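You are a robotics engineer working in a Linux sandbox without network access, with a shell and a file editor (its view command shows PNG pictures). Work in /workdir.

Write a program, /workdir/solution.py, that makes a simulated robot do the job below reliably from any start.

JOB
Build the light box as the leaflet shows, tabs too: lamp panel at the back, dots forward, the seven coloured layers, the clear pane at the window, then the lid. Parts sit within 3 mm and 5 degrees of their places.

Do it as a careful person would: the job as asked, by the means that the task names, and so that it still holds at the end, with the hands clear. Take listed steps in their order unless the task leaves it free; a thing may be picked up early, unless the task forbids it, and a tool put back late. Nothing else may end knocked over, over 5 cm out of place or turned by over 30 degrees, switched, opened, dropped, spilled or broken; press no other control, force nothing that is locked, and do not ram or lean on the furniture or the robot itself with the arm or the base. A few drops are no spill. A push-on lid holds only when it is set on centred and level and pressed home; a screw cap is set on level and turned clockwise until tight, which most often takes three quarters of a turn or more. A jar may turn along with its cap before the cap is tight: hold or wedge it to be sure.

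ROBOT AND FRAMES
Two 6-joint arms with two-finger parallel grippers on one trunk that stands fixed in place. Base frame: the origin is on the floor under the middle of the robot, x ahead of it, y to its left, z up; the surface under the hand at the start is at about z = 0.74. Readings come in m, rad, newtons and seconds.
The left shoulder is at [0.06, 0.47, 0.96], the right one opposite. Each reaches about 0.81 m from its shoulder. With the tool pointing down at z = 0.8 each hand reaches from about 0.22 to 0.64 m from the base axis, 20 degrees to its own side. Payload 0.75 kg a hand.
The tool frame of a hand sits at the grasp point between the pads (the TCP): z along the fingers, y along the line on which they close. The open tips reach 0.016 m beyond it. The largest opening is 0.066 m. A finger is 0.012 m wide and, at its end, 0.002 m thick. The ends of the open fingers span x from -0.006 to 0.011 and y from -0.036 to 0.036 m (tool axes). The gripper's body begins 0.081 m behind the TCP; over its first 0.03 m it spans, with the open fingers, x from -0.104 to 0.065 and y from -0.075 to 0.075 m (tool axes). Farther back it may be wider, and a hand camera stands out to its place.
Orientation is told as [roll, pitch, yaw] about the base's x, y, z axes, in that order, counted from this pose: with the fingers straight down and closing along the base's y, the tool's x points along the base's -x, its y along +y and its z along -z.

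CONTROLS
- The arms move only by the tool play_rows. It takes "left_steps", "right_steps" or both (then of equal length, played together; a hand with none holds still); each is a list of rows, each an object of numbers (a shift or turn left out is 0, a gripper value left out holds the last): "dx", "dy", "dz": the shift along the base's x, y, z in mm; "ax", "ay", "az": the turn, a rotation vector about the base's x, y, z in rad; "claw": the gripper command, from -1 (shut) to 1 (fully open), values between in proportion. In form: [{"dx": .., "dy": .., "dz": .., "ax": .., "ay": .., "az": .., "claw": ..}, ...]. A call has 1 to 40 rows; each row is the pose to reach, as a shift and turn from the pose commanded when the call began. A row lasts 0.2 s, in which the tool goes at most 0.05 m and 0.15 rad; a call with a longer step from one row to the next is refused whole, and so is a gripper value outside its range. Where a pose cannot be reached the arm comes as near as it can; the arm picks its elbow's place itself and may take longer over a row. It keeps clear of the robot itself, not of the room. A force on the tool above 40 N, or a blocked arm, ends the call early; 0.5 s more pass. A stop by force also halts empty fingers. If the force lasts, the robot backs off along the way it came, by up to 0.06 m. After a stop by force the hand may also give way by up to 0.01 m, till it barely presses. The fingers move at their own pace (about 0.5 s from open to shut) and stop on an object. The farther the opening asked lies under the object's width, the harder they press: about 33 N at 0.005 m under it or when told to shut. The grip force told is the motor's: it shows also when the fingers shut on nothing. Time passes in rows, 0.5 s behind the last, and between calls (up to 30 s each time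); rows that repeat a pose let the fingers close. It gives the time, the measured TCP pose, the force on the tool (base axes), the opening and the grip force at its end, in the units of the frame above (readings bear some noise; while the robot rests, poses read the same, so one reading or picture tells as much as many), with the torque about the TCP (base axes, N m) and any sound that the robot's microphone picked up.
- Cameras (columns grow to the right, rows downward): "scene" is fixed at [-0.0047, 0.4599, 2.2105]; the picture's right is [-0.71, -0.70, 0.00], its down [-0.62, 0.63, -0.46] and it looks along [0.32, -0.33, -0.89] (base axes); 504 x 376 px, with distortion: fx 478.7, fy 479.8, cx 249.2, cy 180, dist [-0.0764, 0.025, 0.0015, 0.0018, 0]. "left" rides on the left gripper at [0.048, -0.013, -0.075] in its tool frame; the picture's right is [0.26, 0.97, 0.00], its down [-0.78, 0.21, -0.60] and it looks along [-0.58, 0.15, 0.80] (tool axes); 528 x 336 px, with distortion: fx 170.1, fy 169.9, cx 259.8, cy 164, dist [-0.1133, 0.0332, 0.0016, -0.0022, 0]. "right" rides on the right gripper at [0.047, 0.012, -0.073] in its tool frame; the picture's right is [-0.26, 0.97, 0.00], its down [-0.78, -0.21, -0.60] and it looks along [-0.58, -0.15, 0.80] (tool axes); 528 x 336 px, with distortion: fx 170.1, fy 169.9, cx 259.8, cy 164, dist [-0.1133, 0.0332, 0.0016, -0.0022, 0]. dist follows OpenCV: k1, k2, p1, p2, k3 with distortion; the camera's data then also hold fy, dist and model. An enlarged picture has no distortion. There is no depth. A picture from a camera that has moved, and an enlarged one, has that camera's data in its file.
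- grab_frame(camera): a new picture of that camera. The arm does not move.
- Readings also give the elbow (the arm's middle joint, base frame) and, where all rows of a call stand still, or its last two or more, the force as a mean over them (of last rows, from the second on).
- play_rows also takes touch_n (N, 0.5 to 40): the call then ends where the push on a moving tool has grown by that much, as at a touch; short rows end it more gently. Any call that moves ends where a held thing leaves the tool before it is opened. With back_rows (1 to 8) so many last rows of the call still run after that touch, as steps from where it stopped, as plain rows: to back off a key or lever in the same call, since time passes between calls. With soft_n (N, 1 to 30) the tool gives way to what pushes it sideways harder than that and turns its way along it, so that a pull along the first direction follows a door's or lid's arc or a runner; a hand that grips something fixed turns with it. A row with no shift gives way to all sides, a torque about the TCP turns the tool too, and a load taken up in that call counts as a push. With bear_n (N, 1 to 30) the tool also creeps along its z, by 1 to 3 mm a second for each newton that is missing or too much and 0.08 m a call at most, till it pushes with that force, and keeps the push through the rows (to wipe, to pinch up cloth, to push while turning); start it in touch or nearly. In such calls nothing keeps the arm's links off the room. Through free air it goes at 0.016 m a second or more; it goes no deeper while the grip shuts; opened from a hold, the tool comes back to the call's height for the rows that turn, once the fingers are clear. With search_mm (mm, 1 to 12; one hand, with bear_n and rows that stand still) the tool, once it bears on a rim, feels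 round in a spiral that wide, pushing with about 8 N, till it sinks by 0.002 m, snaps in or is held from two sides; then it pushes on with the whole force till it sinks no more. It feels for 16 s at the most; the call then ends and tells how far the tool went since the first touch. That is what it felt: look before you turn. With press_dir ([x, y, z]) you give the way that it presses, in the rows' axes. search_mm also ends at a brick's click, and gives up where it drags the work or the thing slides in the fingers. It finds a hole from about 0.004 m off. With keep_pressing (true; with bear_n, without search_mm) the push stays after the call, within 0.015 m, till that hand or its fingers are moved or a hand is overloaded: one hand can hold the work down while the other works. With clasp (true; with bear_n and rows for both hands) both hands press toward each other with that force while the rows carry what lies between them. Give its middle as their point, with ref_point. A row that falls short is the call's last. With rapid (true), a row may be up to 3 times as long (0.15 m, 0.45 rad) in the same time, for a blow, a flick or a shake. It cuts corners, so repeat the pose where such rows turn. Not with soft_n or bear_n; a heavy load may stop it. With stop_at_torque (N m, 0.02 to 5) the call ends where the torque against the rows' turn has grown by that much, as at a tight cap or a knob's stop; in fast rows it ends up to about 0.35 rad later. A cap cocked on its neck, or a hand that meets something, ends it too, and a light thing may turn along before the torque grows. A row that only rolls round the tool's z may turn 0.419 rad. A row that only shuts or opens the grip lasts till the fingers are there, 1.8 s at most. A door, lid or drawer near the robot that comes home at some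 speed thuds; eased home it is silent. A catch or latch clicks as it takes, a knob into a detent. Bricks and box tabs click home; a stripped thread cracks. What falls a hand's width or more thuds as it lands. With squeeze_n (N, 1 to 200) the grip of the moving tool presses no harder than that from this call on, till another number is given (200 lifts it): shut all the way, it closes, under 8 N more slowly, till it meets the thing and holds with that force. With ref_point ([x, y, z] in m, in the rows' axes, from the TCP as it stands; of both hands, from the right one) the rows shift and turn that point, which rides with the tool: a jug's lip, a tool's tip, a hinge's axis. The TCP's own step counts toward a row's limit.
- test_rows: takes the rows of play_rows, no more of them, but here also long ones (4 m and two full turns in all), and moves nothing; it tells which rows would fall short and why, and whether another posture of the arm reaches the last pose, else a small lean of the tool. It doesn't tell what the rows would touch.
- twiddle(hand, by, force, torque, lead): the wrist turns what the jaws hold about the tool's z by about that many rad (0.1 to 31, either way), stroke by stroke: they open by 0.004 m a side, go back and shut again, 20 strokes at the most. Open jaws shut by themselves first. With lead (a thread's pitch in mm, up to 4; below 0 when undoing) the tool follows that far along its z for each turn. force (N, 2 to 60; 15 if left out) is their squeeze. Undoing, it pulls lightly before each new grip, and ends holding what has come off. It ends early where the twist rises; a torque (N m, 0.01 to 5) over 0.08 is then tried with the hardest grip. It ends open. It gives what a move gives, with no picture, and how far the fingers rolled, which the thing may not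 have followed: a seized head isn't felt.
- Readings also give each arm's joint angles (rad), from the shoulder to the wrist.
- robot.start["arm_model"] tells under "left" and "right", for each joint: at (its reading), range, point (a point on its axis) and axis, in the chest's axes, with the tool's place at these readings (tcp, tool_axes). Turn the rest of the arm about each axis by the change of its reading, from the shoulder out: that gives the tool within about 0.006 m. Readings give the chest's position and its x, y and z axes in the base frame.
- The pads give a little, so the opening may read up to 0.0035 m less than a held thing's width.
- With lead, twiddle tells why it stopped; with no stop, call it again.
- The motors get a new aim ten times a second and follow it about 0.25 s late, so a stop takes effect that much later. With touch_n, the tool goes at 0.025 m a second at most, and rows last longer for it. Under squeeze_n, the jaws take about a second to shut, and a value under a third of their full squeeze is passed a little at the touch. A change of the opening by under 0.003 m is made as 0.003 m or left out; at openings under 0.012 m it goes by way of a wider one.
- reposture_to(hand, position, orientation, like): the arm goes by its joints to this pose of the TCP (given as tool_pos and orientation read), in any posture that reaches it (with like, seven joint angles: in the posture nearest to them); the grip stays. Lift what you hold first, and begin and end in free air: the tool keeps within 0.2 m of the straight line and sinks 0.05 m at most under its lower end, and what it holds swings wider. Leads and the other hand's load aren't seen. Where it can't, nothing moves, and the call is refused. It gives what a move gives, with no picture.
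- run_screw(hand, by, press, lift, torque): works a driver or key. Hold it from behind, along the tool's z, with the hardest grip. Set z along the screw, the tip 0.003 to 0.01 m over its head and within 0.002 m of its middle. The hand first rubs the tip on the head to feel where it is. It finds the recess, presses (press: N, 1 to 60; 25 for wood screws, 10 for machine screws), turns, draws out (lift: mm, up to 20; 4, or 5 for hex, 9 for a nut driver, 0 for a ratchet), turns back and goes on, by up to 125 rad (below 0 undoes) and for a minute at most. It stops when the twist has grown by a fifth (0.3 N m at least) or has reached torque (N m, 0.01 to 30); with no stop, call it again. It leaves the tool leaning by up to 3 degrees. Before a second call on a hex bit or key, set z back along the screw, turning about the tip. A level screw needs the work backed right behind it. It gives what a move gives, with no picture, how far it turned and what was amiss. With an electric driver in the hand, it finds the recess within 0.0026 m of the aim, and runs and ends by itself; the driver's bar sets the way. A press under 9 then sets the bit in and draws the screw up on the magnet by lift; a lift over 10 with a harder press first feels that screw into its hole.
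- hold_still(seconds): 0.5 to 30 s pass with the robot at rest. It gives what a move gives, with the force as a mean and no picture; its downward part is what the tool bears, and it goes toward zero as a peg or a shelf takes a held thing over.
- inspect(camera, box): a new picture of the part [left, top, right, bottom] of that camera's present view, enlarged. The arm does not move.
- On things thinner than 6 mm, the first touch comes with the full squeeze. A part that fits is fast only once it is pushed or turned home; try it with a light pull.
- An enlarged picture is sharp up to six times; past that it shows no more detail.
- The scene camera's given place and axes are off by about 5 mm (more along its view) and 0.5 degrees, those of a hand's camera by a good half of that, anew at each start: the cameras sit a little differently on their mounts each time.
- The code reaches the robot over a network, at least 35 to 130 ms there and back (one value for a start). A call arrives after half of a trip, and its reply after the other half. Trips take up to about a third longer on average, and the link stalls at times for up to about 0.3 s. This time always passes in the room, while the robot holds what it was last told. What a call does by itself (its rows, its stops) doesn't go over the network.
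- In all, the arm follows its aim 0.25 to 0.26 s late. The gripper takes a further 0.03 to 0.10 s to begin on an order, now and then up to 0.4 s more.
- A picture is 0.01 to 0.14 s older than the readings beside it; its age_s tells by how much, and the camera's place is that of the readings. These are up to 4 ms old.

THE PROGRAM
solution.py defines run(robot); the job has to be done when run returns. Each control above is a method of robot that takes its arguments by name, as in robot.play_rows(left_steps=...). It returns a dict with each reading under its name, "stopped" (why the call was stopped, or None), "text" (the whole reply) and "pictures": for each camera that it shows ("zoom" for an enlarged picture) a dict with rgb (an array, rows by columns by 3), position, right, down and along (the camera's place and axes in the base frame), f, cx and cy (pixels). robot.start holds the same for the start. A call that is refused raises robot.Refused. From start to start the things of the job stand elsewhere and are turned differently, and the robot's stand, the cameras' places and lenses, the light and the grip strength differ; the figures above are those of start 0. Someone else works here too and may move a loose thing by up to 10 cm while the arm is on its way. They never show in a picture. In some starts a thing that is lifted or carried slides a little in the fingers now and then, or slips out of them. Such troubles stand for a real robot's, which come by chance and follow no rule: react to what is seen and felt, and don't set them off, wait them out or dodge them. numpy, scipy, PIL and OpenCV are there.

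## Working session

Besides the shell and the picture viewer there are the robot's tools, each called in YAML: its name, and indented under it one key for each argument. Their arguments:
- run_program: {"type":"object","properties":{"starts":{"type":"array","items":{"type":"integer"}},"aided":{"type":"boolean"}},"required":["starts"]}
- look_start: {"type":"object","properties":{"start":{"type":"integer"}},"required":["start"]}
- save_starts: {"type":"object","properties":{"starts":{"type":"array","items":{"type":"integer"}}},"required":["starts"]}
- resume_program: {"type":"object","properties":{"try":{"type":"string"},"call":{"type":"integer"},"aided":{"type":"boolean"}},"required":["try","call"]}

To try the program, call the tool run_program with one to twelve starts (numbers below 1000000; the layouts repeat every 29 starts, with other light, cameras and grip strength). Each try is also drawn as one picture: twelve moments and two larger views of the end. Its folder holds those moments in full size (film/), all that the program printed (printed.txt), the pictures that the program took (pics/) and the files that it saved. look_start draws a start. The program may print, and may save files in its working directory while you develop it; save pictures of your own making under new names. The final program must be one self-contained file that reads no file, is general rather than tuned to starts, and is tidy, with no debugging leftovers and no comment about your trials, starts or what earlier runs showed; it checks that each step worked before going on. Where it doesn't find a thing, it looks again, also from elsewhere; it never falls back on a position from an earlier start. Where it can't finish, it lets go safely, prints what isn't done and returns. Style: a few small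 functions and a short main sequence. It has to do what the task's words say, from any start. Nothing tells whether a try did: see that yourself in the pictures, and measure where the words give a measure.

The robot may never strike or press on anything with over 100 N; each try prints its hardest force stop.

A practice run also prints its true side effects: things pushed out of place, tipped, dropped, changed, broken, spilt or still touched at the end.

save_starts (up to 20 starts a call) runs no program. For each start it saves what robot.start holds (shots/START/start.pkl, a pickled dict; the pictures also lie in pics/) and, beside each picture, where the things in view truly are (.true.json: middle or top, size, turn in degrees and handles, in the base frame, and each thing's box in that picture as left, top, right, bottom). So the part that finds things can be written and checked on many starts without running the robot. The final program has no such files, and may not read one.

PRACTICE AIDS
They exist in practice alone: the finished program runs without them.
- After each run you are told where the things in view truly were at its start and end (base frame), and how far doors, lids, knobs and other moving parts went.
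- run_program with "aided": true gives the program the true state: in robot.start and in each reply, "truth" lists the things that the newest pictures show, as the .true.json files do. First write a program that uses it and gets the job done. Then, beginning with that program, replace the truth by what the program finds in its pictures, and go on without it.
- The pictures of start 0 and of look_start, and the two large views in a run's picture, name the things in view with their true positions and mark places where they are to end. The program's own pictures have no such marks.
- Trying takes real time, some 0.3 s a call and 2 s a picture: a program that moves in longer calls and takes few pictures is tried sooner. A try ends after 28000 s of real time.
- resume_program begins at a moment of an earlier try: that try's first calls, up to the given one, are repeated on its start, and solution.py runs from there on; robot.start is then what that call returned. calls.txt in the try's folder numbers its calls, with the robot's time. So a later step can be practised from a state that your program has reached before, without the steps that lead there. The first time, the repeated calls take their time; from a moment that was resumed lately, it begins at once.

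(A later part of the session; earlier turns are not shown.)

```bash
cd /workdir; ls; ls dev; cat dev/final.sh dev/build.sh; cat solution.py | sed -n 1,400p
```

```text
dev
pics
runs
shots
solution.py
start0
base.py
bias.py
build.sh
clean.py
collect.py
dbg.py
dims.py
events.py
final.sh
fing.py
geo.py
joints.py
kin.py
mock.py
old_solution.py
p1_geom.py
p2_kit.py
p2_sight.py
p3_arm.py
p4_survey.py
p5_cards.py
p6_lid.py
p7_main.py
pics.py
replay.py
sheet.py
slides.py
sumry.py
truth.py
vis0.py
wrap.py
#!/bin/bash
# writes the final solution.py: the parts without the development notes
cd /workdir; cat dev/p1_geom.py dev/p2_sight.py dev/p2_kit.py dev/p3_arm.py dev/p4_survey.py dev/p5_cards.py dev/p6_lid.py dev/p7_main.py | grep -v '^ *note(' > solution.py
python -c "import solution; print('ok')"
#!/bin/bash
# usage: build.sh 'python lines to append'
cd /workdir; cat dev/p1_geom.py dev/p2_sight.py dev/p2_kit.py dev/p3_arm.py dev/p4_survey.py dev/p5_cards.py $(ls dev/p6*.py dev/p7*.py 2>/dev/null) > dev/clean.py
(cat dev/clean.py; echo "VERBOSE=True; NCARDS=9"; echo "$1"; cat dev/wrap.py) > solution.py
"""Builds the light box: nine cards from their racks into the frame's slots, then the lid.

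The arms' readings are too rough for the slots, so edge models of the kit are fitted to the hand cameras'
pictures at every step; that tells where the hands and the things in them really are.
"""
from functools import cached_property
from itertools import product

import cv2
import numpy as np
from scipy.linalg import block_diag
from scipy.ndimage import maximum_filter
from scipy.spatial.transform import Rotation

MM = 0.001
SIDE = {"left": 1, "right": -1}
inv = np.linalg.inv


class Trouble(Exception):
    """A step did not work."""


# ---------------------------------------------------------------- poses

def pose(position=(0, 0, 0), axes=np.eye(3)):
    T = np.eye(4)
    T[:3, :3], T[:3, 3] = axes, position
    return T


def turn(vector):
    return Rotation.from_rotvec(vector).as_matrix()


def place(T, points):
    return np.asarray(points) @ T[:3, :3].T + T[:3, 3]


def nudge(T, step):
    """T shifted by step[:3] and turned about its own origin by step[3:], in base axes."""
    return pose(T[:3, 3] + step[:3], turn(step[3:]) @ T[:3, :3])


def shifted(T, shift):
    return pose(T[:3, 3] + shift, T[:3, :3])


def gap(A, B):
    """The step that nudges A to B."""
    return np.r_[B[:3, 3] - A[:3, 3], Rotation.from_matrix(B[:3, :3] @ A[:3, :3].T).as_rotvec()]


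def pointing(position, heading, lean):
    """A tool pose that leans from straight down toward a heading, with its camera underneath."""
    return pose(position, turn([0, 0, heading]) @ turn([0, -lean, 0]) @ np.diag([-1.0, 1.0, -1.0]))


def up(mm):
    return np.array([0, 0, mm * MM])


def back(tool, mm):
    return shifted(tool, -tool[:3, 2] * mm * MM)


# ---------------------------------------------------------------- things and pictures

class Thing:
    """A rigid thing, posed in the frame of its carrier. Its boxes and lines are given in mm."""

    def __init__(self, name, boxes=(), lines=(), local=np.eye(4), carrier=None):
        self.name, self.local, self.carrier = name, local, carrier
        self.boxes = np.reshape(boxes, (-1, 3, 2)) * MM
        points, ways = along(np.reshape(lines, (-1, 2, 3)) * MM)
        self.points, self.ways = (np.r_[a, b] for a, b in zip(creases(self.boxes), (points, ways)))

    @property
    def pose(self):
        return self.local if self.carrier is None else self.carrier.pose @ self.local

    def hand_to(self, carrier):
        self.local = self.pose if carrier is None else inv(carrier.pose) @ self.pose
        self.carrier = carrier

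    def rides_on(self, other):
        return self is other or self.carrier is not None and self.carrier.rides_on(other)

    def hides(self, points, eye):
        """Which of the points this thing hides from an eye."""
        if not len(self.boxes):
            return np.zeros(len(points), bool)
        home = inv(self.pose)
        points = place(home, points).astype(np.float32)
        rays = (place(home, eye) - points + 1e-9).astype(np.float32)
        enter, leave = np.float32(0), np.float32(1)
        for k in range(3):
            a, b = ((np.float32(self.boxes[:, k, end] + margin) - points[:, k, None]) / rays[:, k, None]
                    for end, margin in ((0, 3e-5), (1, -3e-5)))
            enter, leave = np.maximum(enter, np.minimum(a, b)), np.minimum(leave, np.maximum(a, b))
        return (leave > enter).any(1)


def along(lines, step=2.5 * MM):
    """Points spread over lines, and the lines' ways there."""
    points, ways = [np.empty((0, 3))], [np.empty((0, 3))]
    for a, b in lines:
        length = np.linalg.norm(b - a)
        n = int(length / step + 0.05)
        points.append(a + np.outer(np.arange(n) + 0.5, b - a) / max(n, 1))
        ways.append(np.tile((b - a) / length, (n, 1)))
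    return np.concatenate(points), np.concatenate(ways)


def creases(boxes):
    """Points on those edges of boxes that are edges of their union, too."""
    corners = np.array(list(product((0, 1), repeat=3)))
    points, ways = along([box[range(3), [a, b]] for box in boxes for a in corners for b in corners
                          if (b >= a).all() and (b - a).sum() == 1])
    around = points[:, None, None] + (corners[:, None] - 0.5) * 2e-4
    filled = ((around > boxes[..., 0]) & (around < boxes[..., 1])).all(3).any(2).sum(1)
    keep = (filled == 2) | (filled == 6)
    return points[keep], ways[keep]


class View:
    """An enlarged picture, with the thing that stands for its camera."""

    def __init__(self, picture, camera):
        self.camera, self.f, self.centre = camera, picture["f"], np.array([picture["cx"], picture["cy"]])
        rgb = picture["rgb"].astype(np.float32)
        self.rgb = cv2.GaussianBlur(rgb * np.float32(200 / max(np.percentile(rgb.max(2), 97), 90)), (0, 0), 0.7)
        self.size = np.array(rgb.shape[1::-1])

    def project(self, points):
        seen = place(inv(self.camera.pose), points)
        return seen[..., :2] / np.maximum(seen[..., 2:], 1e-3) * self.f + self.centre

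    def shows(self, points, things):
        pixels = self.project(points)
        shown = ((pixels > 3) & (pixels < self.size - 4)).all(1)
        for thing in things:
            shown[shown] = ~thing.hides(points[shown], self.camera.pose[:3, 3])
        return shown

    def outline(self, things, blinds):
        """The things' edge points that this view should show: owners, points and ways, in their own frames."""
        found = []
        for thing in things:
            points = place(thing.pose, thing.points)
            index = np.flatnonzero(self.shows(points, things + blinds))
            index = np.random.default_rng(0).permutation(index)
            cells = np.c_[self.project(points[index]) // 6, np.abs(thing.ways[index]).argmax(1)]
            index = index[np.unique(cells, axis=0, return_index=True)[1]]
            found.append((thing, thing.points[index], thing.ways[index]))
        return found

    def linearise(self, outline, loose):
        """Where the outline's points fall, their normals, and how they shift as the loose things are nudged."""
        points = np.concatenate([place(thing.pose, p) for thing, p, _ in outline])
        ways = np.concatenate([w @ thing.pose[:3, :3].T for thing, _, w in outline])
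        axes, seen = self.camera.pose[:3, :3], place(inv(self.camera.pose), points)
        slopes = (axes.T[:2] - (seen[:, :2] / seen[:, 2:])[..., None] * axes[:, 2]) * self.f / seen[:, 2:, None]
        normals = np.einsum("nij,nj->ni", slopes, ways)[:, ::-1] * [-1, 1]
        blocks = []
        for mover in loose:
            share = np.concatenate([np.full(len(p), int(thing.rides_on(mover)) - self.camera.rides_on(mover))
                                    for thing, p, _ in outline])
            base = mover.pose[:3, :3] @ mover.local[:3, :3].T
            swing = np.cross((points - mover.pose[:3, 3])[:, None], slopes)
            blocks.append(share[:, None, None] * np.concatenate([slopes @ base, swing @ base], 2))
        return self.project(points), normals / np.linalg.norm(normals, axis=1)[:, None], np.concatenate(blocks, 2)

    @cached_property
    def hues(self):
        """log(red / green) and log(blue / green) of each pixel, balanced so that the dark greys have none."""
        logs = np.log(self.rgb + 2)
        hues = logs[..., [0, 2]] - logs[..., 1:2]
        grey = np.abs(hues).max(2) < 0.3
        if grey.any():
            hues -= np.median(hues[grey & (logs[..., 1] <= np.percentile(logs[grey, 1], 60))], 0)
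        return hues

    @cached_property
    def distances(self):
        """For twelve directions, each pixel's distance from the nearest edge that runs that way."""
        smooth = cv2.GaussianBlur(self.rgb, (0, 0), 0.7)
        gx, gy = cv2.Sobel(smooth, cv2.CV_32F, 1, 0), cv2.Sobel(smooth, cv2.CV_32F, 0, 1)
        best = (gx ** 2 + gy ** 2).argmax(2)[..., None]
        gx, gy = (np.take_along_axis(g, best, 2)[..., 0] for g in (gx, gy))
        edges = cv2.Canny(gx.astype(np.int16), gy.astype(np.int16), 18, 40, L2gradient=True) > 0
        sector = np.arctan2(gy, gx) * 12 / np.pi
        maps = [cv2.distanceTransform(np.uint8(~edges | (np.abs((sector - k + 6) % 12 - 6) > 0.95)), cv2.DIST_L2, 3)
                for k in range(12)]
        return np.pad(maps, ((0, 0), (1, 1), (1, 1)), constant_values=5)

    def offsets(self, pixels, normals, reach):
        """How far along its normal the nearest clear edge lies from each pixel; nan where there is none."""
        steps = np.arange(-reach - 1, reach + 1.1, 0.5)
        profile = 0
        for k in range(-2, 3):
            at = np.float32((pixels + k * normals[:, ::-1] * [-1, 1])[:, None] + steps[:, None] * normals[:, None])
            profile = profile + cv2.remap(self.rgb, at, None, cv2.INTER_LINEAR, borderMode=cv2.BORDER_REPLICATE) / 5
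        slope = np.linalg.norm(profile[:, 2:] - profile[:, :-2], axis=2)
        before, here, after, steps = slope[:, :-2], slope[:, 1:-1], slope[:, 2:], steps[2:-2]
        merit = ((here >= before) & (here > after) & (here > 6)) * np.minimum(here, 25) * np.exp(-(steps / reach) ** 2)
        exact = steps + 0.25 * (before - after) / np.minimum(before - 2 * here + after, -1e-6)
        return np.where(merit.any(1), exact[range(len(pixels)), merit.argmax(1)], np.nan)


class Camera(Thing):
    def __init__(self, robot, name, carrier=None):
        self.robot, self.lens = robot, robot.start["pictures"][name]
        axes = Rotation.from_matrix(np.transpose([self.lens[key] for key in ("right", "down", "along")]))
        super().__init__(name, local=pose(self.lens["position"], axes.as_matrix()))
        self.hand_to(carrier)

    def look(self, box):
        return View(self.robot.inspect(camera=self.name, box=box)["pictures"]["zoom"], self)

    def look_at(self, middle, reach):
        """A view of the space within reach of a middle."""
        lens, (k1, k2) = self.lens, self.lens["dist"][:2]
        seen = place(inv(self.pose), middle + np.array(list(product((-1, 0, 1), repeat=3))) * reach)
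        rays = (seen[:, :2] / np.maximum(seen[:, 2:], 0.01)).clip(-1.6, 1.6)
        radii = (rays ** 2).sum(1, keepdims=True)
        pixels = rays * (1 + k1 * radii + k2 * radii ** 2) * lens["f"] + [lens["cx"], lens["cy"]]
        size = np.array(lens["rgb"].shape[1::-1])
        return self.look([int(b) for b in np.r_[pixels.min(0).clip(0, size - 20), pixels.max(0).clip(20, size)]])


# ---------------------------------------------------------------- fitting things to pictures

def doubt(shift, tilt):
    """A matrix that turns unit noise into likely nudges of so many mm and degrees."""
    return np.diag(np.r_[np.broadcast_to(shift, 3) * MM, np.radians(np.broadcast_to(tilt, 3))])


def about(pivot):
    """Put before a doubt, this lets it turn a thing about a pivot, given from the thing's origin."""
    return np.block([[np.eye(3), np.cross(pivot, np.eye(3)).T], [np.zeros((3, 3)), np.eye(3)]])


def seek(views, things, mover, spread, blinds=()):
    """Nudge the mover, anywhere within its doubt, so that the things' edges best meet those of the pictures."""
    rng, parts = np.random.default_rng(0), []
    for view in views:
        pixels, normals, shifts = view.linearise(view.outline(things, list(blinds)), [mover])
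        some = rng.permutation(np.flatnonzero(np.abs(shifts).sum((1, 2))))[:300]
        sector = np.round(np.arctan2(normals[some, 1], normals[some, 0]) * 12 / np.pi).astype(int) % 12
        parts.append((view, np.float32(pixels[some] + 1.5), sector, np.float32(shifts[some] @ spread)))
    shifts = np.concatenate([part[3] for part in parts]).reshape(-1, spread.shape[1])
    if len(shifts) < 20:
        return
    gains, modes = np.linalg.eigh(shifts.T @ shifts / len(shifts))
    gains, best = np.sqrt(np.maximum(gains, 1e-6)), np.zeros((1, len(gains)))
    for width in (100, 12, 6, 3, 1.5, 0.7):
        steps = rng.normal(size=(2500, len(gains))) * np.minimum(min(1.2, 0.2 * width), width / gains)
        trials = np.r_[best, best[rng.integers(len(best), size=len(steps))] + steps @ modes.T]
        cost = 0.012 * (trials ** 2).sum(1)
        for view, pixels, sector, shift in parts:
            x, y = ((pixels[:, k] + np.float32(trials) @ shift[:, k].T).astype(np.int32).clip(0, view.size[k] + 1)
                    for k in (0, 1))
            cost += np.minimum(view.distances[sector, y, x], min(2 + width, 14)).sum(1) * 2 / len(shifts)
        best = trials[np.argsort(cost)[:int(min(10 + 4 * width, 60))]]
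    mover.local = nudge(mover.local, spread @ best[0])


def refine(views, things, spreads, blinds=(), priors=None):
    """Fit the poses of the loose things to the pictures' edges, each within its doubt of its prior pose."""
    priors = {**{mover: mover.local for mover in spreads}, **(priors or {})}
    stiffness = block_diag(*(inv(s @ s.T + 1e-10 * np.eye(6)) for s in spreads.values()))
    for reach in (4, 3, 2, 2):
        if reach != 2:
            outlines = [view.outline(things, list(blinds)) for view in views]
        rows, misses = [np.empty((0, len(stiffness)))], [np.empty(0)]
        for view, outline in zip(views, outlines):
            pixels, normals, shifts = view.linearise(outline, spreads)
            if len(pixels):
                offsets = view.offsets(pixels, normals, reach)
                rows.append(np.einsum("ni,nij->nj", normals, shifts)[np.isfinite(offsets)])
                misses.append(offsets[np.isfinite(offsets)])
        rows, misses, step = np.concatenate(rows), np.concatenate(misses), np.zeros(len(stiffness))
        pull = stiffness @ np.concatenate([gap(mover.local, priors[mover]) for mover in spreads])
        for _ in range(4):
            weighed = rows.T * 0.5 / (1 + ((misses - rows @ step) / (0.3 * reach)) ** 2)
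            step = np.linalg.solve(weighed @ rows + stiffness, weighed @ misses + pull)
        for mover, part in zip(spreads, step.reshape(-1, 6)):
            mover.local = nudge(mover.local, part)


def support(views, things, blinds=()):
    """The share of the things' edges that the pictures show where they should be."""
    hits = []
    for view in views:
        pixels, normals, _ = view.linearise(view.outline(things, list(blinds)), things[:1])
        hits += list(np.abs(view.offsets(pixels, normals, 2)) < 1) if len(pixels) else []
    return sum(hits) / max(len(hits), 25)


def locate(views, things, mover, spread, blinds=()):
    """Pose the mover so that the things fit the views; the blinds are things that may hide them."""
    prior = mover.local
    seek(views, things, mover, spread, blinds)
    refine(views, things, {mover: spread}, blinds, {mover: prior})


def match(views, things, mover, spread, blinds, enough):
    """Locate the mover, ever more widely till the last view supports it well; tells whether it does enough."""
    guess, fits = mover.local, [(enough, None)]
    for widen, again in product((1, 2.5, 6), (False, True)):
        mover.local = mover.local if again else guess
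        locate(views, things, mover, spread * (1 if again else widen), blinds)
        fits.append((support(views[-1:], things, blinds) - 0.01 * (len(fits) - 1), mover.local))
        if fits[-1][0] > enough + 0.12:
            break
    best = max(fits, key=lambda fit: fit[0])[1]
    mover.local = guess if best is None else best
    return best is not None


# ---------------------------------------------------------------- the kit (mm)

BOARD = 0.748                                             # height of the board that the kit stands on, m
RIM, FLOOR, PITCH = 93, 8, 11                             # the frame's top, its floor, and from slot to slot
LEAFLET = [("lamp panel", 42), ("pink layer", -42), ("orange layer", -14), ("yellow layer", 14),
           ("green layer", 42), ("teal layer", -42), ("blue layer", -14), ("purple layer", 14),
           ("clear pane", 42)]                            # from the back to the window, with each tab's place


def mirrored(x, y, z):
    return [(x, y, z), (x, (-y[1], -y[0]), z)]


def grid(xs, ys, zs):
    return np.array(list(product(xs, ys, zs))) * MM


def border(x, y, z):
    """Points round a level rectangle."""
    return np.r_[grid([-x, x], np.linspace(-y, y, 5), [z]), grid(np.linspace(-x, x, 5)[1:-1], [-y, y], [z])]


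class Frame(Thing):
    """The box, with its window toward -x. Marks are weighted colours at points on and around a thing."""

    marks = [("white", 1, border(53, 68, RIM)), ("slate", 0.5, border(72, 88, 0)),
             ("white", -0.5, np.r_[border(70, 86, 0), border(66, 82, RIM)])]

    def __init__(self):
        inside = (-65.6, 65.6)
        boxes = mirrored((-57.3, 57.3), (65.6, 72.8), (0, RIM)) + [
            ((52, 57.3), inside, (0, RIM)), ((-57.3, -52), inside, (84.4, RIM)), ((-57.3, -52), inside, (0, 13.8)),
            ((-52, 52), inside, (0, FLOOR))]
        for x in (np.arange(10) - 4.5) * PITCH:
            boxes += mirrored((max(x - 4, -52), min(x + 4, 52)), (59.6, 65.6), (FLOOR, 89.4))
            boxes += mirrored((x - 1.5, x + 1.5), (59.6, 65.6), (RIM - 1, RIM))
        super().__init__("frame", boxes)


class Part(Thing):
    """A thing with a seat in the frame. It has some play in the fingers, and some settling in its seat."""

    home = side = None                                    # where it was taken from, and by which hand


class Card(Part):
    play, settling = doubt([1, 0.5, 1], [0.4, 0.9, 0.4]), doubt([0.5, 0.5, 4], [0.5, 0.3, 0.2])

    def __init__(self, name, tab):
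        bar = {"lamp panel": 0, "clear pane": 5}.get(name, 8)
        y, z, low = 65 - bar, 85 - bar, 5 if name == "clear pane" else 62
        window = [[(-1, -y, z), (-1, y, z)], [(-1, y, low), (-1, y, z)], [(-1, -y, low), (-1, -y, z)]]
        super().__init__(name, [((-1, 1), (-65, 65), (0, 85)), ((-1, 1), (tab - 11, tab + 11), (85, 107))],
                         window if bar else [])
        colour = {"lamp panel": "red", "clear pane": "white"}.get(name, name.split()[0])
        body = colour if bar else "white"
        self.seat = pose(np.array([(4 - LEAFLET.index((name, tab))) * PITCH, 0, FLOOR]) * MM)
        self.marks = [(colour, 0.7, grid([0], [tab - 7, tab, tab + 7], [92, 103])),
                      (body, 0.3, grid([0], np.linspace(-62, 62, 9), [83])),
                      (colour, -0.4, grid([0], [tab - 17, tab + 17], [98, 104])),
                      (body, -0.3, grid([0], [-70, 70], [78, 84])),
                      (body, -0.2, grid([5], [-tab - 8, -tab + 8], [90]))]

    @staticmethod
    def lookout(side):
        """The tool pose, from the frame, at which that hand's camera sees the seat."""
        return pointing([-0.15, side * 0.03, 0.22], -side * 0.1, 0.85)


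class Lid(Part):
    play, settling = doubt(1.6, 0.8), doubt(2, 1.5)
    marks = [("wood", 1, np.r_[border(56, 72, 37), border(30, 40, 37)]), ("wood", -0.8, border(72, 88, 20))]

    def __init__(self):
        knob = [(10 * np.cos(a), 10 * np.sin(a), 57) for a in np.linspace(0, 2 * np.pi, 17)]
        super().__init__("lid", [((-61.8, 61.8), (-77.2, 77.2), (0, 37))], list(zip(knob, knob[1:])))
        self.seat = pose(up(RIM - 8))

    @staticmethod
```

```bash
cd /workdir; sed -n 400,760p solution.py
```

```text
    @staticmethod
    def lookout(side):
        return pointing([-0.08, side * 0.165, 0.21], -side * 1.1, 0.85)


def rack(cards):
    """The two rails that hold a row of cards."""
    feet = np.array([card.pose[:3, 3] for card in cards])
    return Thing("rack", mirrored((-14, np.ptp(feet[:, 0]) / MM + 14), (37, 53), (0, 22.2)),
                 local=pose([feet[:, 0].min(), feet[:, 1].mean(), BOARD]))


def fingertips(arm):
    lines = np.array([[(7.7, -0.1, 16), (-2, -0.1, 16)], [(-2, -0.1, 16), (-11.5, 2.6, -10)],
                      [(7.7, 2.4, 16), (12.9, 13.9, -10)]]) + [0, arm.opening / MM / 2, 0]
    return Thing("fingertips", lines=np.r_[lines, lines * [1, -1, 1]], carrier=arm.hand)


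def finger_boxes(opening):
    """Stepped boxes round the fingers: what they hide from a camera."""
    boxes, y = [], opening / MM / 2
    for z in (6, -4, -16, -30, -50):
        depth = 16 - z
        boxes += mirrored((-3 - 0.37 * depth, 9 + 0.25 * depth), (y, y + 4 + 0.5 * depth), (z, min(z + 20, 17)))
    return np.array(boxes) * MM


# ---------------------------------------------------------------- arms

OPEN, HALF, NARROW, AJAR, SHUT = 1.0, 0.3, -0.35, -0.7, -1.0


class Arm:
    """One arm, steered in joint space so that friction and the readings' errors can be allowed for."""

    JOINTS = [0, 1, 3, 4, 5, 6]
    LENGTH = 0.606                                        # from the shoulder to the wrist, stretched out
    PLAY = np.array([4.5, 15, 9, 4.5, 4.5, 4.5]) * 0.001  # half the dead band of each joint, rad
    WANDER = np.array([10, 12, 15, 45, 45, 45]) * 0.001   # how far each joint may be from its reading

    def __init__(self, robot, name):
        start, model = robot.start, robot.start["arm_model"][name]
        self.robot, self.name, self.side = robot, name, SIDE[name]
        self.chest = pose(start["chest position"], np.array(start["chest axes"]).T)
        self.zero, self.limits, self.points, self.axes = (
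            np.array(model[key], float)[self.JOINTS] for key in ("at", "range", "point", "axis"))
        self.axes /= np.linalg.norm(self.axes, axis=1)[:, None]
        self.flange = pose(model["tcp"], np.array(model["tool_axes"]).T)
        self.errors = []                                  # pairs of (read angles, error seen there)
        self.hand = Thing(name + " hand")
        self.read(start)
        self.order, self.slack, self.sag = self.angles, np.zeros(6), np.zeros(6)
        self.camera = Camera(robot, name, self.hand)

    def read(self, reply):
        self.angles = np.array(reply[self.name + "_joint angles"])[self.JOINTS]
        self.opening = reply[self.name + "_opening"]
        shift, twist = self.error(self.angles)
        self.hand.local = shifted(self.forward(self.angles + twist), shift)
        self.hand.boxes = finger_boxes(self.opening)

    def forward(self, q, jacobian=False):
        T, lines = self.chest, []
        for point, axis, R in zip(self.points, self.axes, turn(self.axes * (q - self.zero)[:, None])):
            lines.append((place(T, point), T[:3, :3] @ axis))
            T = T @ pose(point - R @ point, R)
        T = T @ self.flange
        if jacobian:
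            points, axes = np.swapaxes(lines, 0, 1)
            return T, np.c_[np.cross(axes, T[:3, 3] - points), axes].T
        return T

    def inverse(self, goal, q):
        for _ in range(30):
            T, J = self.forward(q, True)
            miss = gap(T, goal)
            if np.abs(miss).max() < 1e-6:
                break
            step = np.linalg.solve(J.T @ J + 1e-5 * np.eye(6), J.T @ miss)
            q = q + step / max(1, np.abs(step).max() / 0.3)
        return q

    def learn(self):
        """Keep in mind how the hand, as just seen, differs from its readings: by a shift and a twist of the wrist."""
        twist = np.zeros(6)
        for _ in range(4):
            T, J = self.forward(self.angles + twist, True)
            miss = gap(T, self.hand.pose)
            twist[3:] += np.linalg.solve(J[3:, 3:], miss[3:])
        self.errors.append((self.angles, np.r_[miss[:3], twist]))

    def error(self, q):
        """The shift and twist to expect where the joints read q."""
        if not self.errors:
            return np.zeros(3), np.zeros(6)
        places, errors = map(np.array, zip(*self.errors[::-1]))
        weights = (0.6 ** np.arange(len(places)) + 0.02) / (((places - q) ** 2).sum(1) + 0.002) ** 2
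        return np.split(weights @ errors / weights.sum(), [3])

    def doubt(self):
        """How far off the hand may be; less so near postures in which it has been seen."""
        novelty = min([0.8] + [np.linalg.norm(self.angles - at) for at, _ in self.errors]) + 0.2
        return np.c_[self.forward(self.angles, True)[1] * self.WANDER, doubt(6, 0)[:, :3]] * novelty

    def wrist(self, goals):
        """The wrist's bearing and elevation from the shoulder at these tool poses, and half the elbow's bend."""
        x, y, z = np.moveaxis(goals[..., :3, :] @ [0, 0, -0.2, 1] - place(self.chest, self.points[1]), -1, 0)
        half = np.arccos(np.minimum(np.sqrt(x ** 2 + y ** 2 + z ** 2) / self.LENGTH, 1))
        return np.arctan2(y, x), np.arctan2(z, np.hypot(x, y)), half

    def ease(self, goals):
        """About how far the arm stays from the end of its reach and from a straight wrist at these tool poses, rad."""
        bearing, elevation, half = self.wrist(goals)
        pitch = elevation - half
        forearm = np.stack([np.cos(bearing) * np.cos(pitch), np.sin(bearing) * np.cos(pitch), np.sin(pitch)], -1)
        bend = np.arccos((forearm * goals[..., :3, 2]).sum(-1))
        return np.minimum(2 * (half + np.minimum(elevation, 0.1)) - 0.2, bend)

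    def posture(self, goal):
        """What the joints read at a tool pose, with the elbow up and the wrist bent down; None if out of reach."""
        bearing, elevation, half = self.wrist(goal)
        q = np.array([-self.side * bearing, 1.37 - elevation - half, max(0.2 + 2 * half, 0.4), 0, 0, 0])
        q[3:] = Rotation.from_matrix(self.forward(q)[:3, :3].T @ goal[:3, :3]).as_euler("ZYZ")
        q[[3, 5]] *= -self.side
        for _ in range(2):
            shift, twist = self.error(q)
            q = self.inverse(shifted(goal, -shift), q + twist) - twist
        there = np.abs(gap(self.forward(q + twist), shifted(goal, -shift))).max() < MM
        free = np.all((q > self.limits[:, 0] + 0.02) & (q < self.limits[:, 1] - 0.02))
        return q if there and free and q[2] > 0.3 and q[4] > 0.12 else None

    def path(self, goals, pace):
        """Joint angles, row by row, that lead the tool through the goals at so many m a row."""
        path = [self.angles]
        for goal in goals:
            q0, q1 = path[-1], self.posture(goal)
            if q1 is None:
                raise Trouble(f"the {self.name} arm cannot reach {goal[:3, 3].round(3)}")
            between = [self.forward(q) for q in np.linspace(q0, q1, 9)]
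            p0, p1 = between[0][:3, 3], between[-1][:3, 3]
            swing = 8 * max(np.linalg.norm(gap(A, B)[3:]) for A, B in zip(between, between[1:]))
            n = int(max(np.linalg.norm(p1 - p0) / pace, swing / min(0.11, 5 * pace))) + 1
            for k in np.arange(1, n + 1) / n:
                q = q0 + k * (q1 - q0)
                path.append(self.inverse(pose(p0 + k * (p1 - p0), self.forward(q)[:3, :3]), q))
        return path

    def move(self, *goals, pace=0.035, then=None, claw=None):
        """Carry the tool along straight lines. `then` is the shift that will follow: the joints run
        up to the goal in that sense, so that they land repeatably and go on without a dead band."""
        path = self.path(goals, pace)
        if then is not None:
            sense = np.sign(self.inverse(shifted(self.forward(path[-1]), then), path[-1]) - path[-1])
            path += [path[-1] - sense * self.PLAY * k for k in (1, 1, 0.6, 0.3, 0)]
        orders = [self.order]
        for before, q in zip(path, path[1:]):
            self.slack = np.clip(self.slack + 8 * (q - before), -self.PLAY, self.PLAY)
            order = q + self.sag + self.slack
            step = gap(self.forward(orders[-1]), self.forward(order))
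            n = int(max(np.linalg.norm(step[:3]) / 0.046, np.linalg.norm(step[3:]) / 0.14)) + 1
            orders += list(np.linspace(orders[-1], order, n + 1)[1:])
        self.play(orders[1:] + orders[-1:], claw)
        trust = min(1, 0.45 + np.linalg.norm(path[-1] - path[0]))
        self.sag = self.sag + trust * (self.order - self.slack - self.angles - self.sag)

    def grip(self, claw):
        self.play([self.order] * 3, claw)

    def play(self, orders, claw):
        """Send joint angles as rows of tool poses."""
        for batch in (orders[k:k + 40] for k in range(0, len(orders), 40)):
            origin, rows = self.forward(self.order), []
            for q in batch:
                step = gap(origin, self.forward(q)) * [1000, 1000, 1000, 1, 1, 1]
                rows.append(dict(zip(("dx", "dy", "dz", "ax", "ay", "az"), map(float, step))))
                if claw is not None:
                    rows[-1]["claw"] = claw
            reply = self.robot.play_rows(**{self.name + "_steps": rows})
            self.order = batch[-1]
            self.read(reply)
            if reply["stopped"]:
                self.order, self.slack = self.angles, np.zeros(6)
                raise Trouble(f"the {self.name} arm was stopped: {reply['stopped']}")


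# ---------------------------------------------------------------- finding the kit

HUES = {"red": (1.25, -0.35), "pink": (0.70, 0.21), "orange": (0.73, -1.15), "yellow": (0.29, -1.65),
        "green": (-0.68, -0.99), "teal": (-1.07, -0.13), "blue": (-0.37, 0.51), "purple": (0.37, 0.65),
        "white": (0.08, -0.10), "wood": (0.39, -0.52), "slate": (0, 0)}
TIPS_BOX, FRONT_BOX = [150, 80, 390, 230], [115, 0, 415, 190]   # parts of a hand camera's view
WIDE_BOX, TALL_BOX = [100, 0, 428, 208], [75, 0, 455, 242]


def likeness(view, colour):
    """How well each pixel matches a colour, from 0 to 1."""
    hue, light = np.array(HUES[colour]), np.clip((view.rgb.max(2) - 85) / 25, 0, 1)
    like = np.exp(-0.5 * (((view.hues - hue) / ([0.12, 0.14] + 0.25 * np.abs(hue))) ** 2).sum(2))
    return np.float32(like * {"white": light, "wood": light, "slate": 1 - light}.get(colour, 1))


def spot(view, thing, headings, known, step):
    """A few poses on the board at which the colours, away from known things, best match the thing's marks."""
    corner, cells = np.array([0.33, -0.55, BOARD]), (int(0.47 / step), int(1.1 / step))
    lens = np.array([[view.f, 0, view.centre[0]], [0, view.f, view.centre[1]], [0, 0, 1]]) @ inv(view.camera.pose)[:3]
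    likes = {colour: likeness(view, colour) for colour, _, _ in thing.marks}
    for like, other in product(likes.values(), known):
        cv2.fillConvexPoly(like, cv2.convexHull(np.int32(view.project(place(other.pose, other.points * 1.03)))), 0)
    stances = turn(np.outer(np.radians(headings), [0, 0, 1]))
    scores = np.zeros((len(stances), *cells[::-1]), np.float32)
    for (score, axes), (colour, weight, points) in product(zip(scores, stances), thing.marks):
        for point in points @ axes.T + corner:
            warp = lens @ np.array([[step, 0, 0, 0], [0, step, 0, 0], [*point, 1]]).T
            score += weight / len(points) * cv2.warpPerspective(likes[colour], warp, cells, flags=cv2.WARP_INVERSE_MAP)
    peaks = np.argwhere((scores > 0.25) & (scores == maximum_filter(scores, (5, 21, 9))))
    return [(scores[k, j, i], pose(corner + [i * step, j * step, 0], stances[k]))
            for k, j, i in sorted(peaks, key=lambda at: -scores[tuple(at)])[:4]]


def find(views, thing, headings, spread, enough, known=(), blinds=(), step=4 * MM):
    """Stand the thing where its colours and edges match best; tells whether the edges do so enough."""
    fits = [(0, 0, thing.local)]
    for view in views:
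        for score, thing.local in spot(view, thing, headings, known, step):
            locate(views, [thing], thing, spread, blinds)
            fits.append((score, support(views, [thing], blinds), thing.local))
    colours, edges, thing.local = max(fits, key=lambda fit: fit[0] * fit[1])
    return colours > 0.5 and edges > enough


class Cell:
    """The robot and what it knows of the kit."""

    def __init__(self, robot):
        self.arms = {side: Arm(robot, name) for name, side in SIDE.items()}
        self.camera = Camera(robot, "scene")
        self.frame, self.lid = Frame(), Lid()
        self.cards = [Card(*entry) for entry in LEAFLET]
        self.racks, self.done, self.tries = {}, [], 0

    def hands(self):
        return [arm.hand for arm in self.arms.values()]

    def others(self, things):
        return [thing for thing in self.cards + [self.frame, self.lid] + self.hands() if thing not in things]

    def held(self, arm):
        return next((part for part in self.cards + [self.lid] if part.carrier is arm.hand), None)

    def built(self):
        return [self.frame] + self.done


def park(arm, aside=0, claw=None):
    arm.move(pointing([0.24 - 0.03 * aside, arm.side * (0.48 + 0.05 * aside), 1.0], arm.side * 0.5, 0.3), claw=claw)


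def withdraw(arm):
    """Lift the hand straight up, clear of the kit, and park it."""
    clear = shifted(arm.hand.pose, [0, 0, BOARD + 0.26 - arm.hand.pose[2, 3]])
    if clear[2, 3] > arm.hand.pose[2, 3] and arm.posture(clear) is not None:
        arm.move(clear, pace=0.015)
    park(arm)


def calibrate(arm):
    """Correct the camera's place on the hand by its view of the open fingertips, if they show clearly."""
    for attempt in range(3):
        park(arm, attempt, OPEN)
        view, given, tips = arm.camera.look(TIPS_BOX), arm.camera.local, fingertips(arm)
        locate([view], [tips], arm.camera, doubt(3.5, 0.01))
        if support([view], [tips]) > 0.6:
            return
        arm.camera.local = given


def sight(cell, arm, things, view, enough=0.55):
    """Fix the hand's pose by its camera's view of things that should stand still."""
    expected = arm.hand.local
    seen = match([view], things, arm.hand, arm.doubt(), cell.others(things), enough)
    if not seen or np.linalg.norm(gap(expected, arm.hand.local)[:3]) > 30 * MM:
        arm.hand.local = expected
        raise Trouble(f"the {arm.name} camera does not show the {things[0].name} where it should be")
    arm.learn()
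    return view


def hover(cell, arm, lean=0.38):
    """Hold a hand's camera high over its half of the board; on each try a little elsewhere."""
    y = cell.frame.pose[1, 3] / 2 + arm.side * (0.2, 0.27, 0.17)[cell.tries % 3]
    arm.move(pointing([0.36, y, 1.1], -arm.side * 0.15, lean), claw=None if cell.held(arm) else OPEN)


def shows_frame(cell, camera, body, spread):
    """Find the frame with one camera; its standing level on the board also tells how the camera's body is posed."""
    frame, given, loose = cell.frame, body.local, doubt(6, [1, 1, 5] if body is camera else [3, 3, 5])
    view = camera.look_at([0.55, 0, BOARD], [0.17, 0.3, 0.03])
    if not find([view], frame, range(-40, 41, 8), loose, 0.5, blinds=cell.done):
        return False
    view = camera.look_at(place(frame.pose, up(50)), [0.08, 0.09, 0.05])
    locate([view], [frame], frame, doubt(2, 1), cell.done)
    level = pose([*frame.pose[:2, 3], BOARD], turn(gap(np.eye(4), frame.pose)[3:] * [0, 0, 1]))
    for _ in range(2):
        refine([view], [frame], {frame: doubt([40, 40, 0], [0, 0, 10]), body: spread}, cell.done,
               {frame: level, body: given})
    if support([view], [frame], cell.done) < 0.55:
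        body.local = given
    return body.local is not given


def find_frame(cell):
    """With the scene camera or, where an arm or the angle hinders that, with a hand's."""
    if cell.tries % 3 < 2 and shows_frame(cell, cell.camera, cell.camera, doubt([5, 5, 9], 0.5)):
        return
    for arm in cell.arms.values():
        hover(cell, arm)
        if shows_frame(cell, arm.camera, arm.hand, arm.doubt()):
            return arm.learn()
    raise Trouble("the frame is not to be seen")


def overview(cell, lean, middle, reach):
    """Each hand's view of its half of the board; the middle is the left half's, counted from the frame."""
    views, reach = [], np.multiply(reach, 1 + 0.2 * (cell.tries % 3))
    for side, arm in cell.arms.items():
        hover(cell, arm, lean)
        sight(cell, arm, cell.built(), arm.camera.look_at(place(cell.frame.pose, up(50)), [0.13, 0.15, 0.06]))
        views.append(arm.camera.look_at(cell.frame.pose[:3, 3] + np.multiply(middle, [1, side, 1]), reach))
    return views


def find_cards(cell):
    """Find the cards that still stand in the racks, and the racks."""
    cards = [card for card in cell.cards if card.carrier is None]
    views = overview(cell, 0.38, [0.035, 0.23, 0.06], [0.14, 0.15, 0.05])
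    lean = about(up(85)) @ doubt([3, 3, 0.5], [0.3, 1.5, 1.5])
    for k, card in reversed(list(enumerate(cards))):
        if not find(views, card, [0], lean, 0.5, [cell.frame], cards[k + 1:], 2 * MM):
            raise Trouble(f"the {card.name} is not to be seen")
        card.side = 1 if card.pose[1, 3] > cell.frame.pose[1, 3] else -1
    for side, view in zip(cell.arms, views):
        row = [card for card in cards if card.side == side]
        for card in row:
            locate([view], [card], card, lean / 2, cards)
        if row:
            rails = cell.racks.setdefault(side, rack(row))
            match([view], [rails], rails, doubt([4, 3, 0.5], [0, 0, 1]), cards, 0.45)


def find_lid(cell):
    """Look for it flat on the board, then tilted, then near where it was last."""
    lid, last, others = cell.lid, cell.lid.local, cell.others([cell.lid])
    views = overview(cell, (0.58, 0.66, 0.45)[cell.tries % 3], [0.115, 0.1, 0.02], [0.2, 0.28, 0.02])
    for spread in (doubt([8, 8, 0.5], [0, 0, 7]), doubt(10, 7)):
        if find(views, lid, range(-90, 90, 10), spread, 0.65, [cell.frame], others):
            return
    lid.local = last
    if not match(views, [lid], lid, doubt(3, 2), others, 0.65):
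        raise Trouble("the lid is not to be seen")
```

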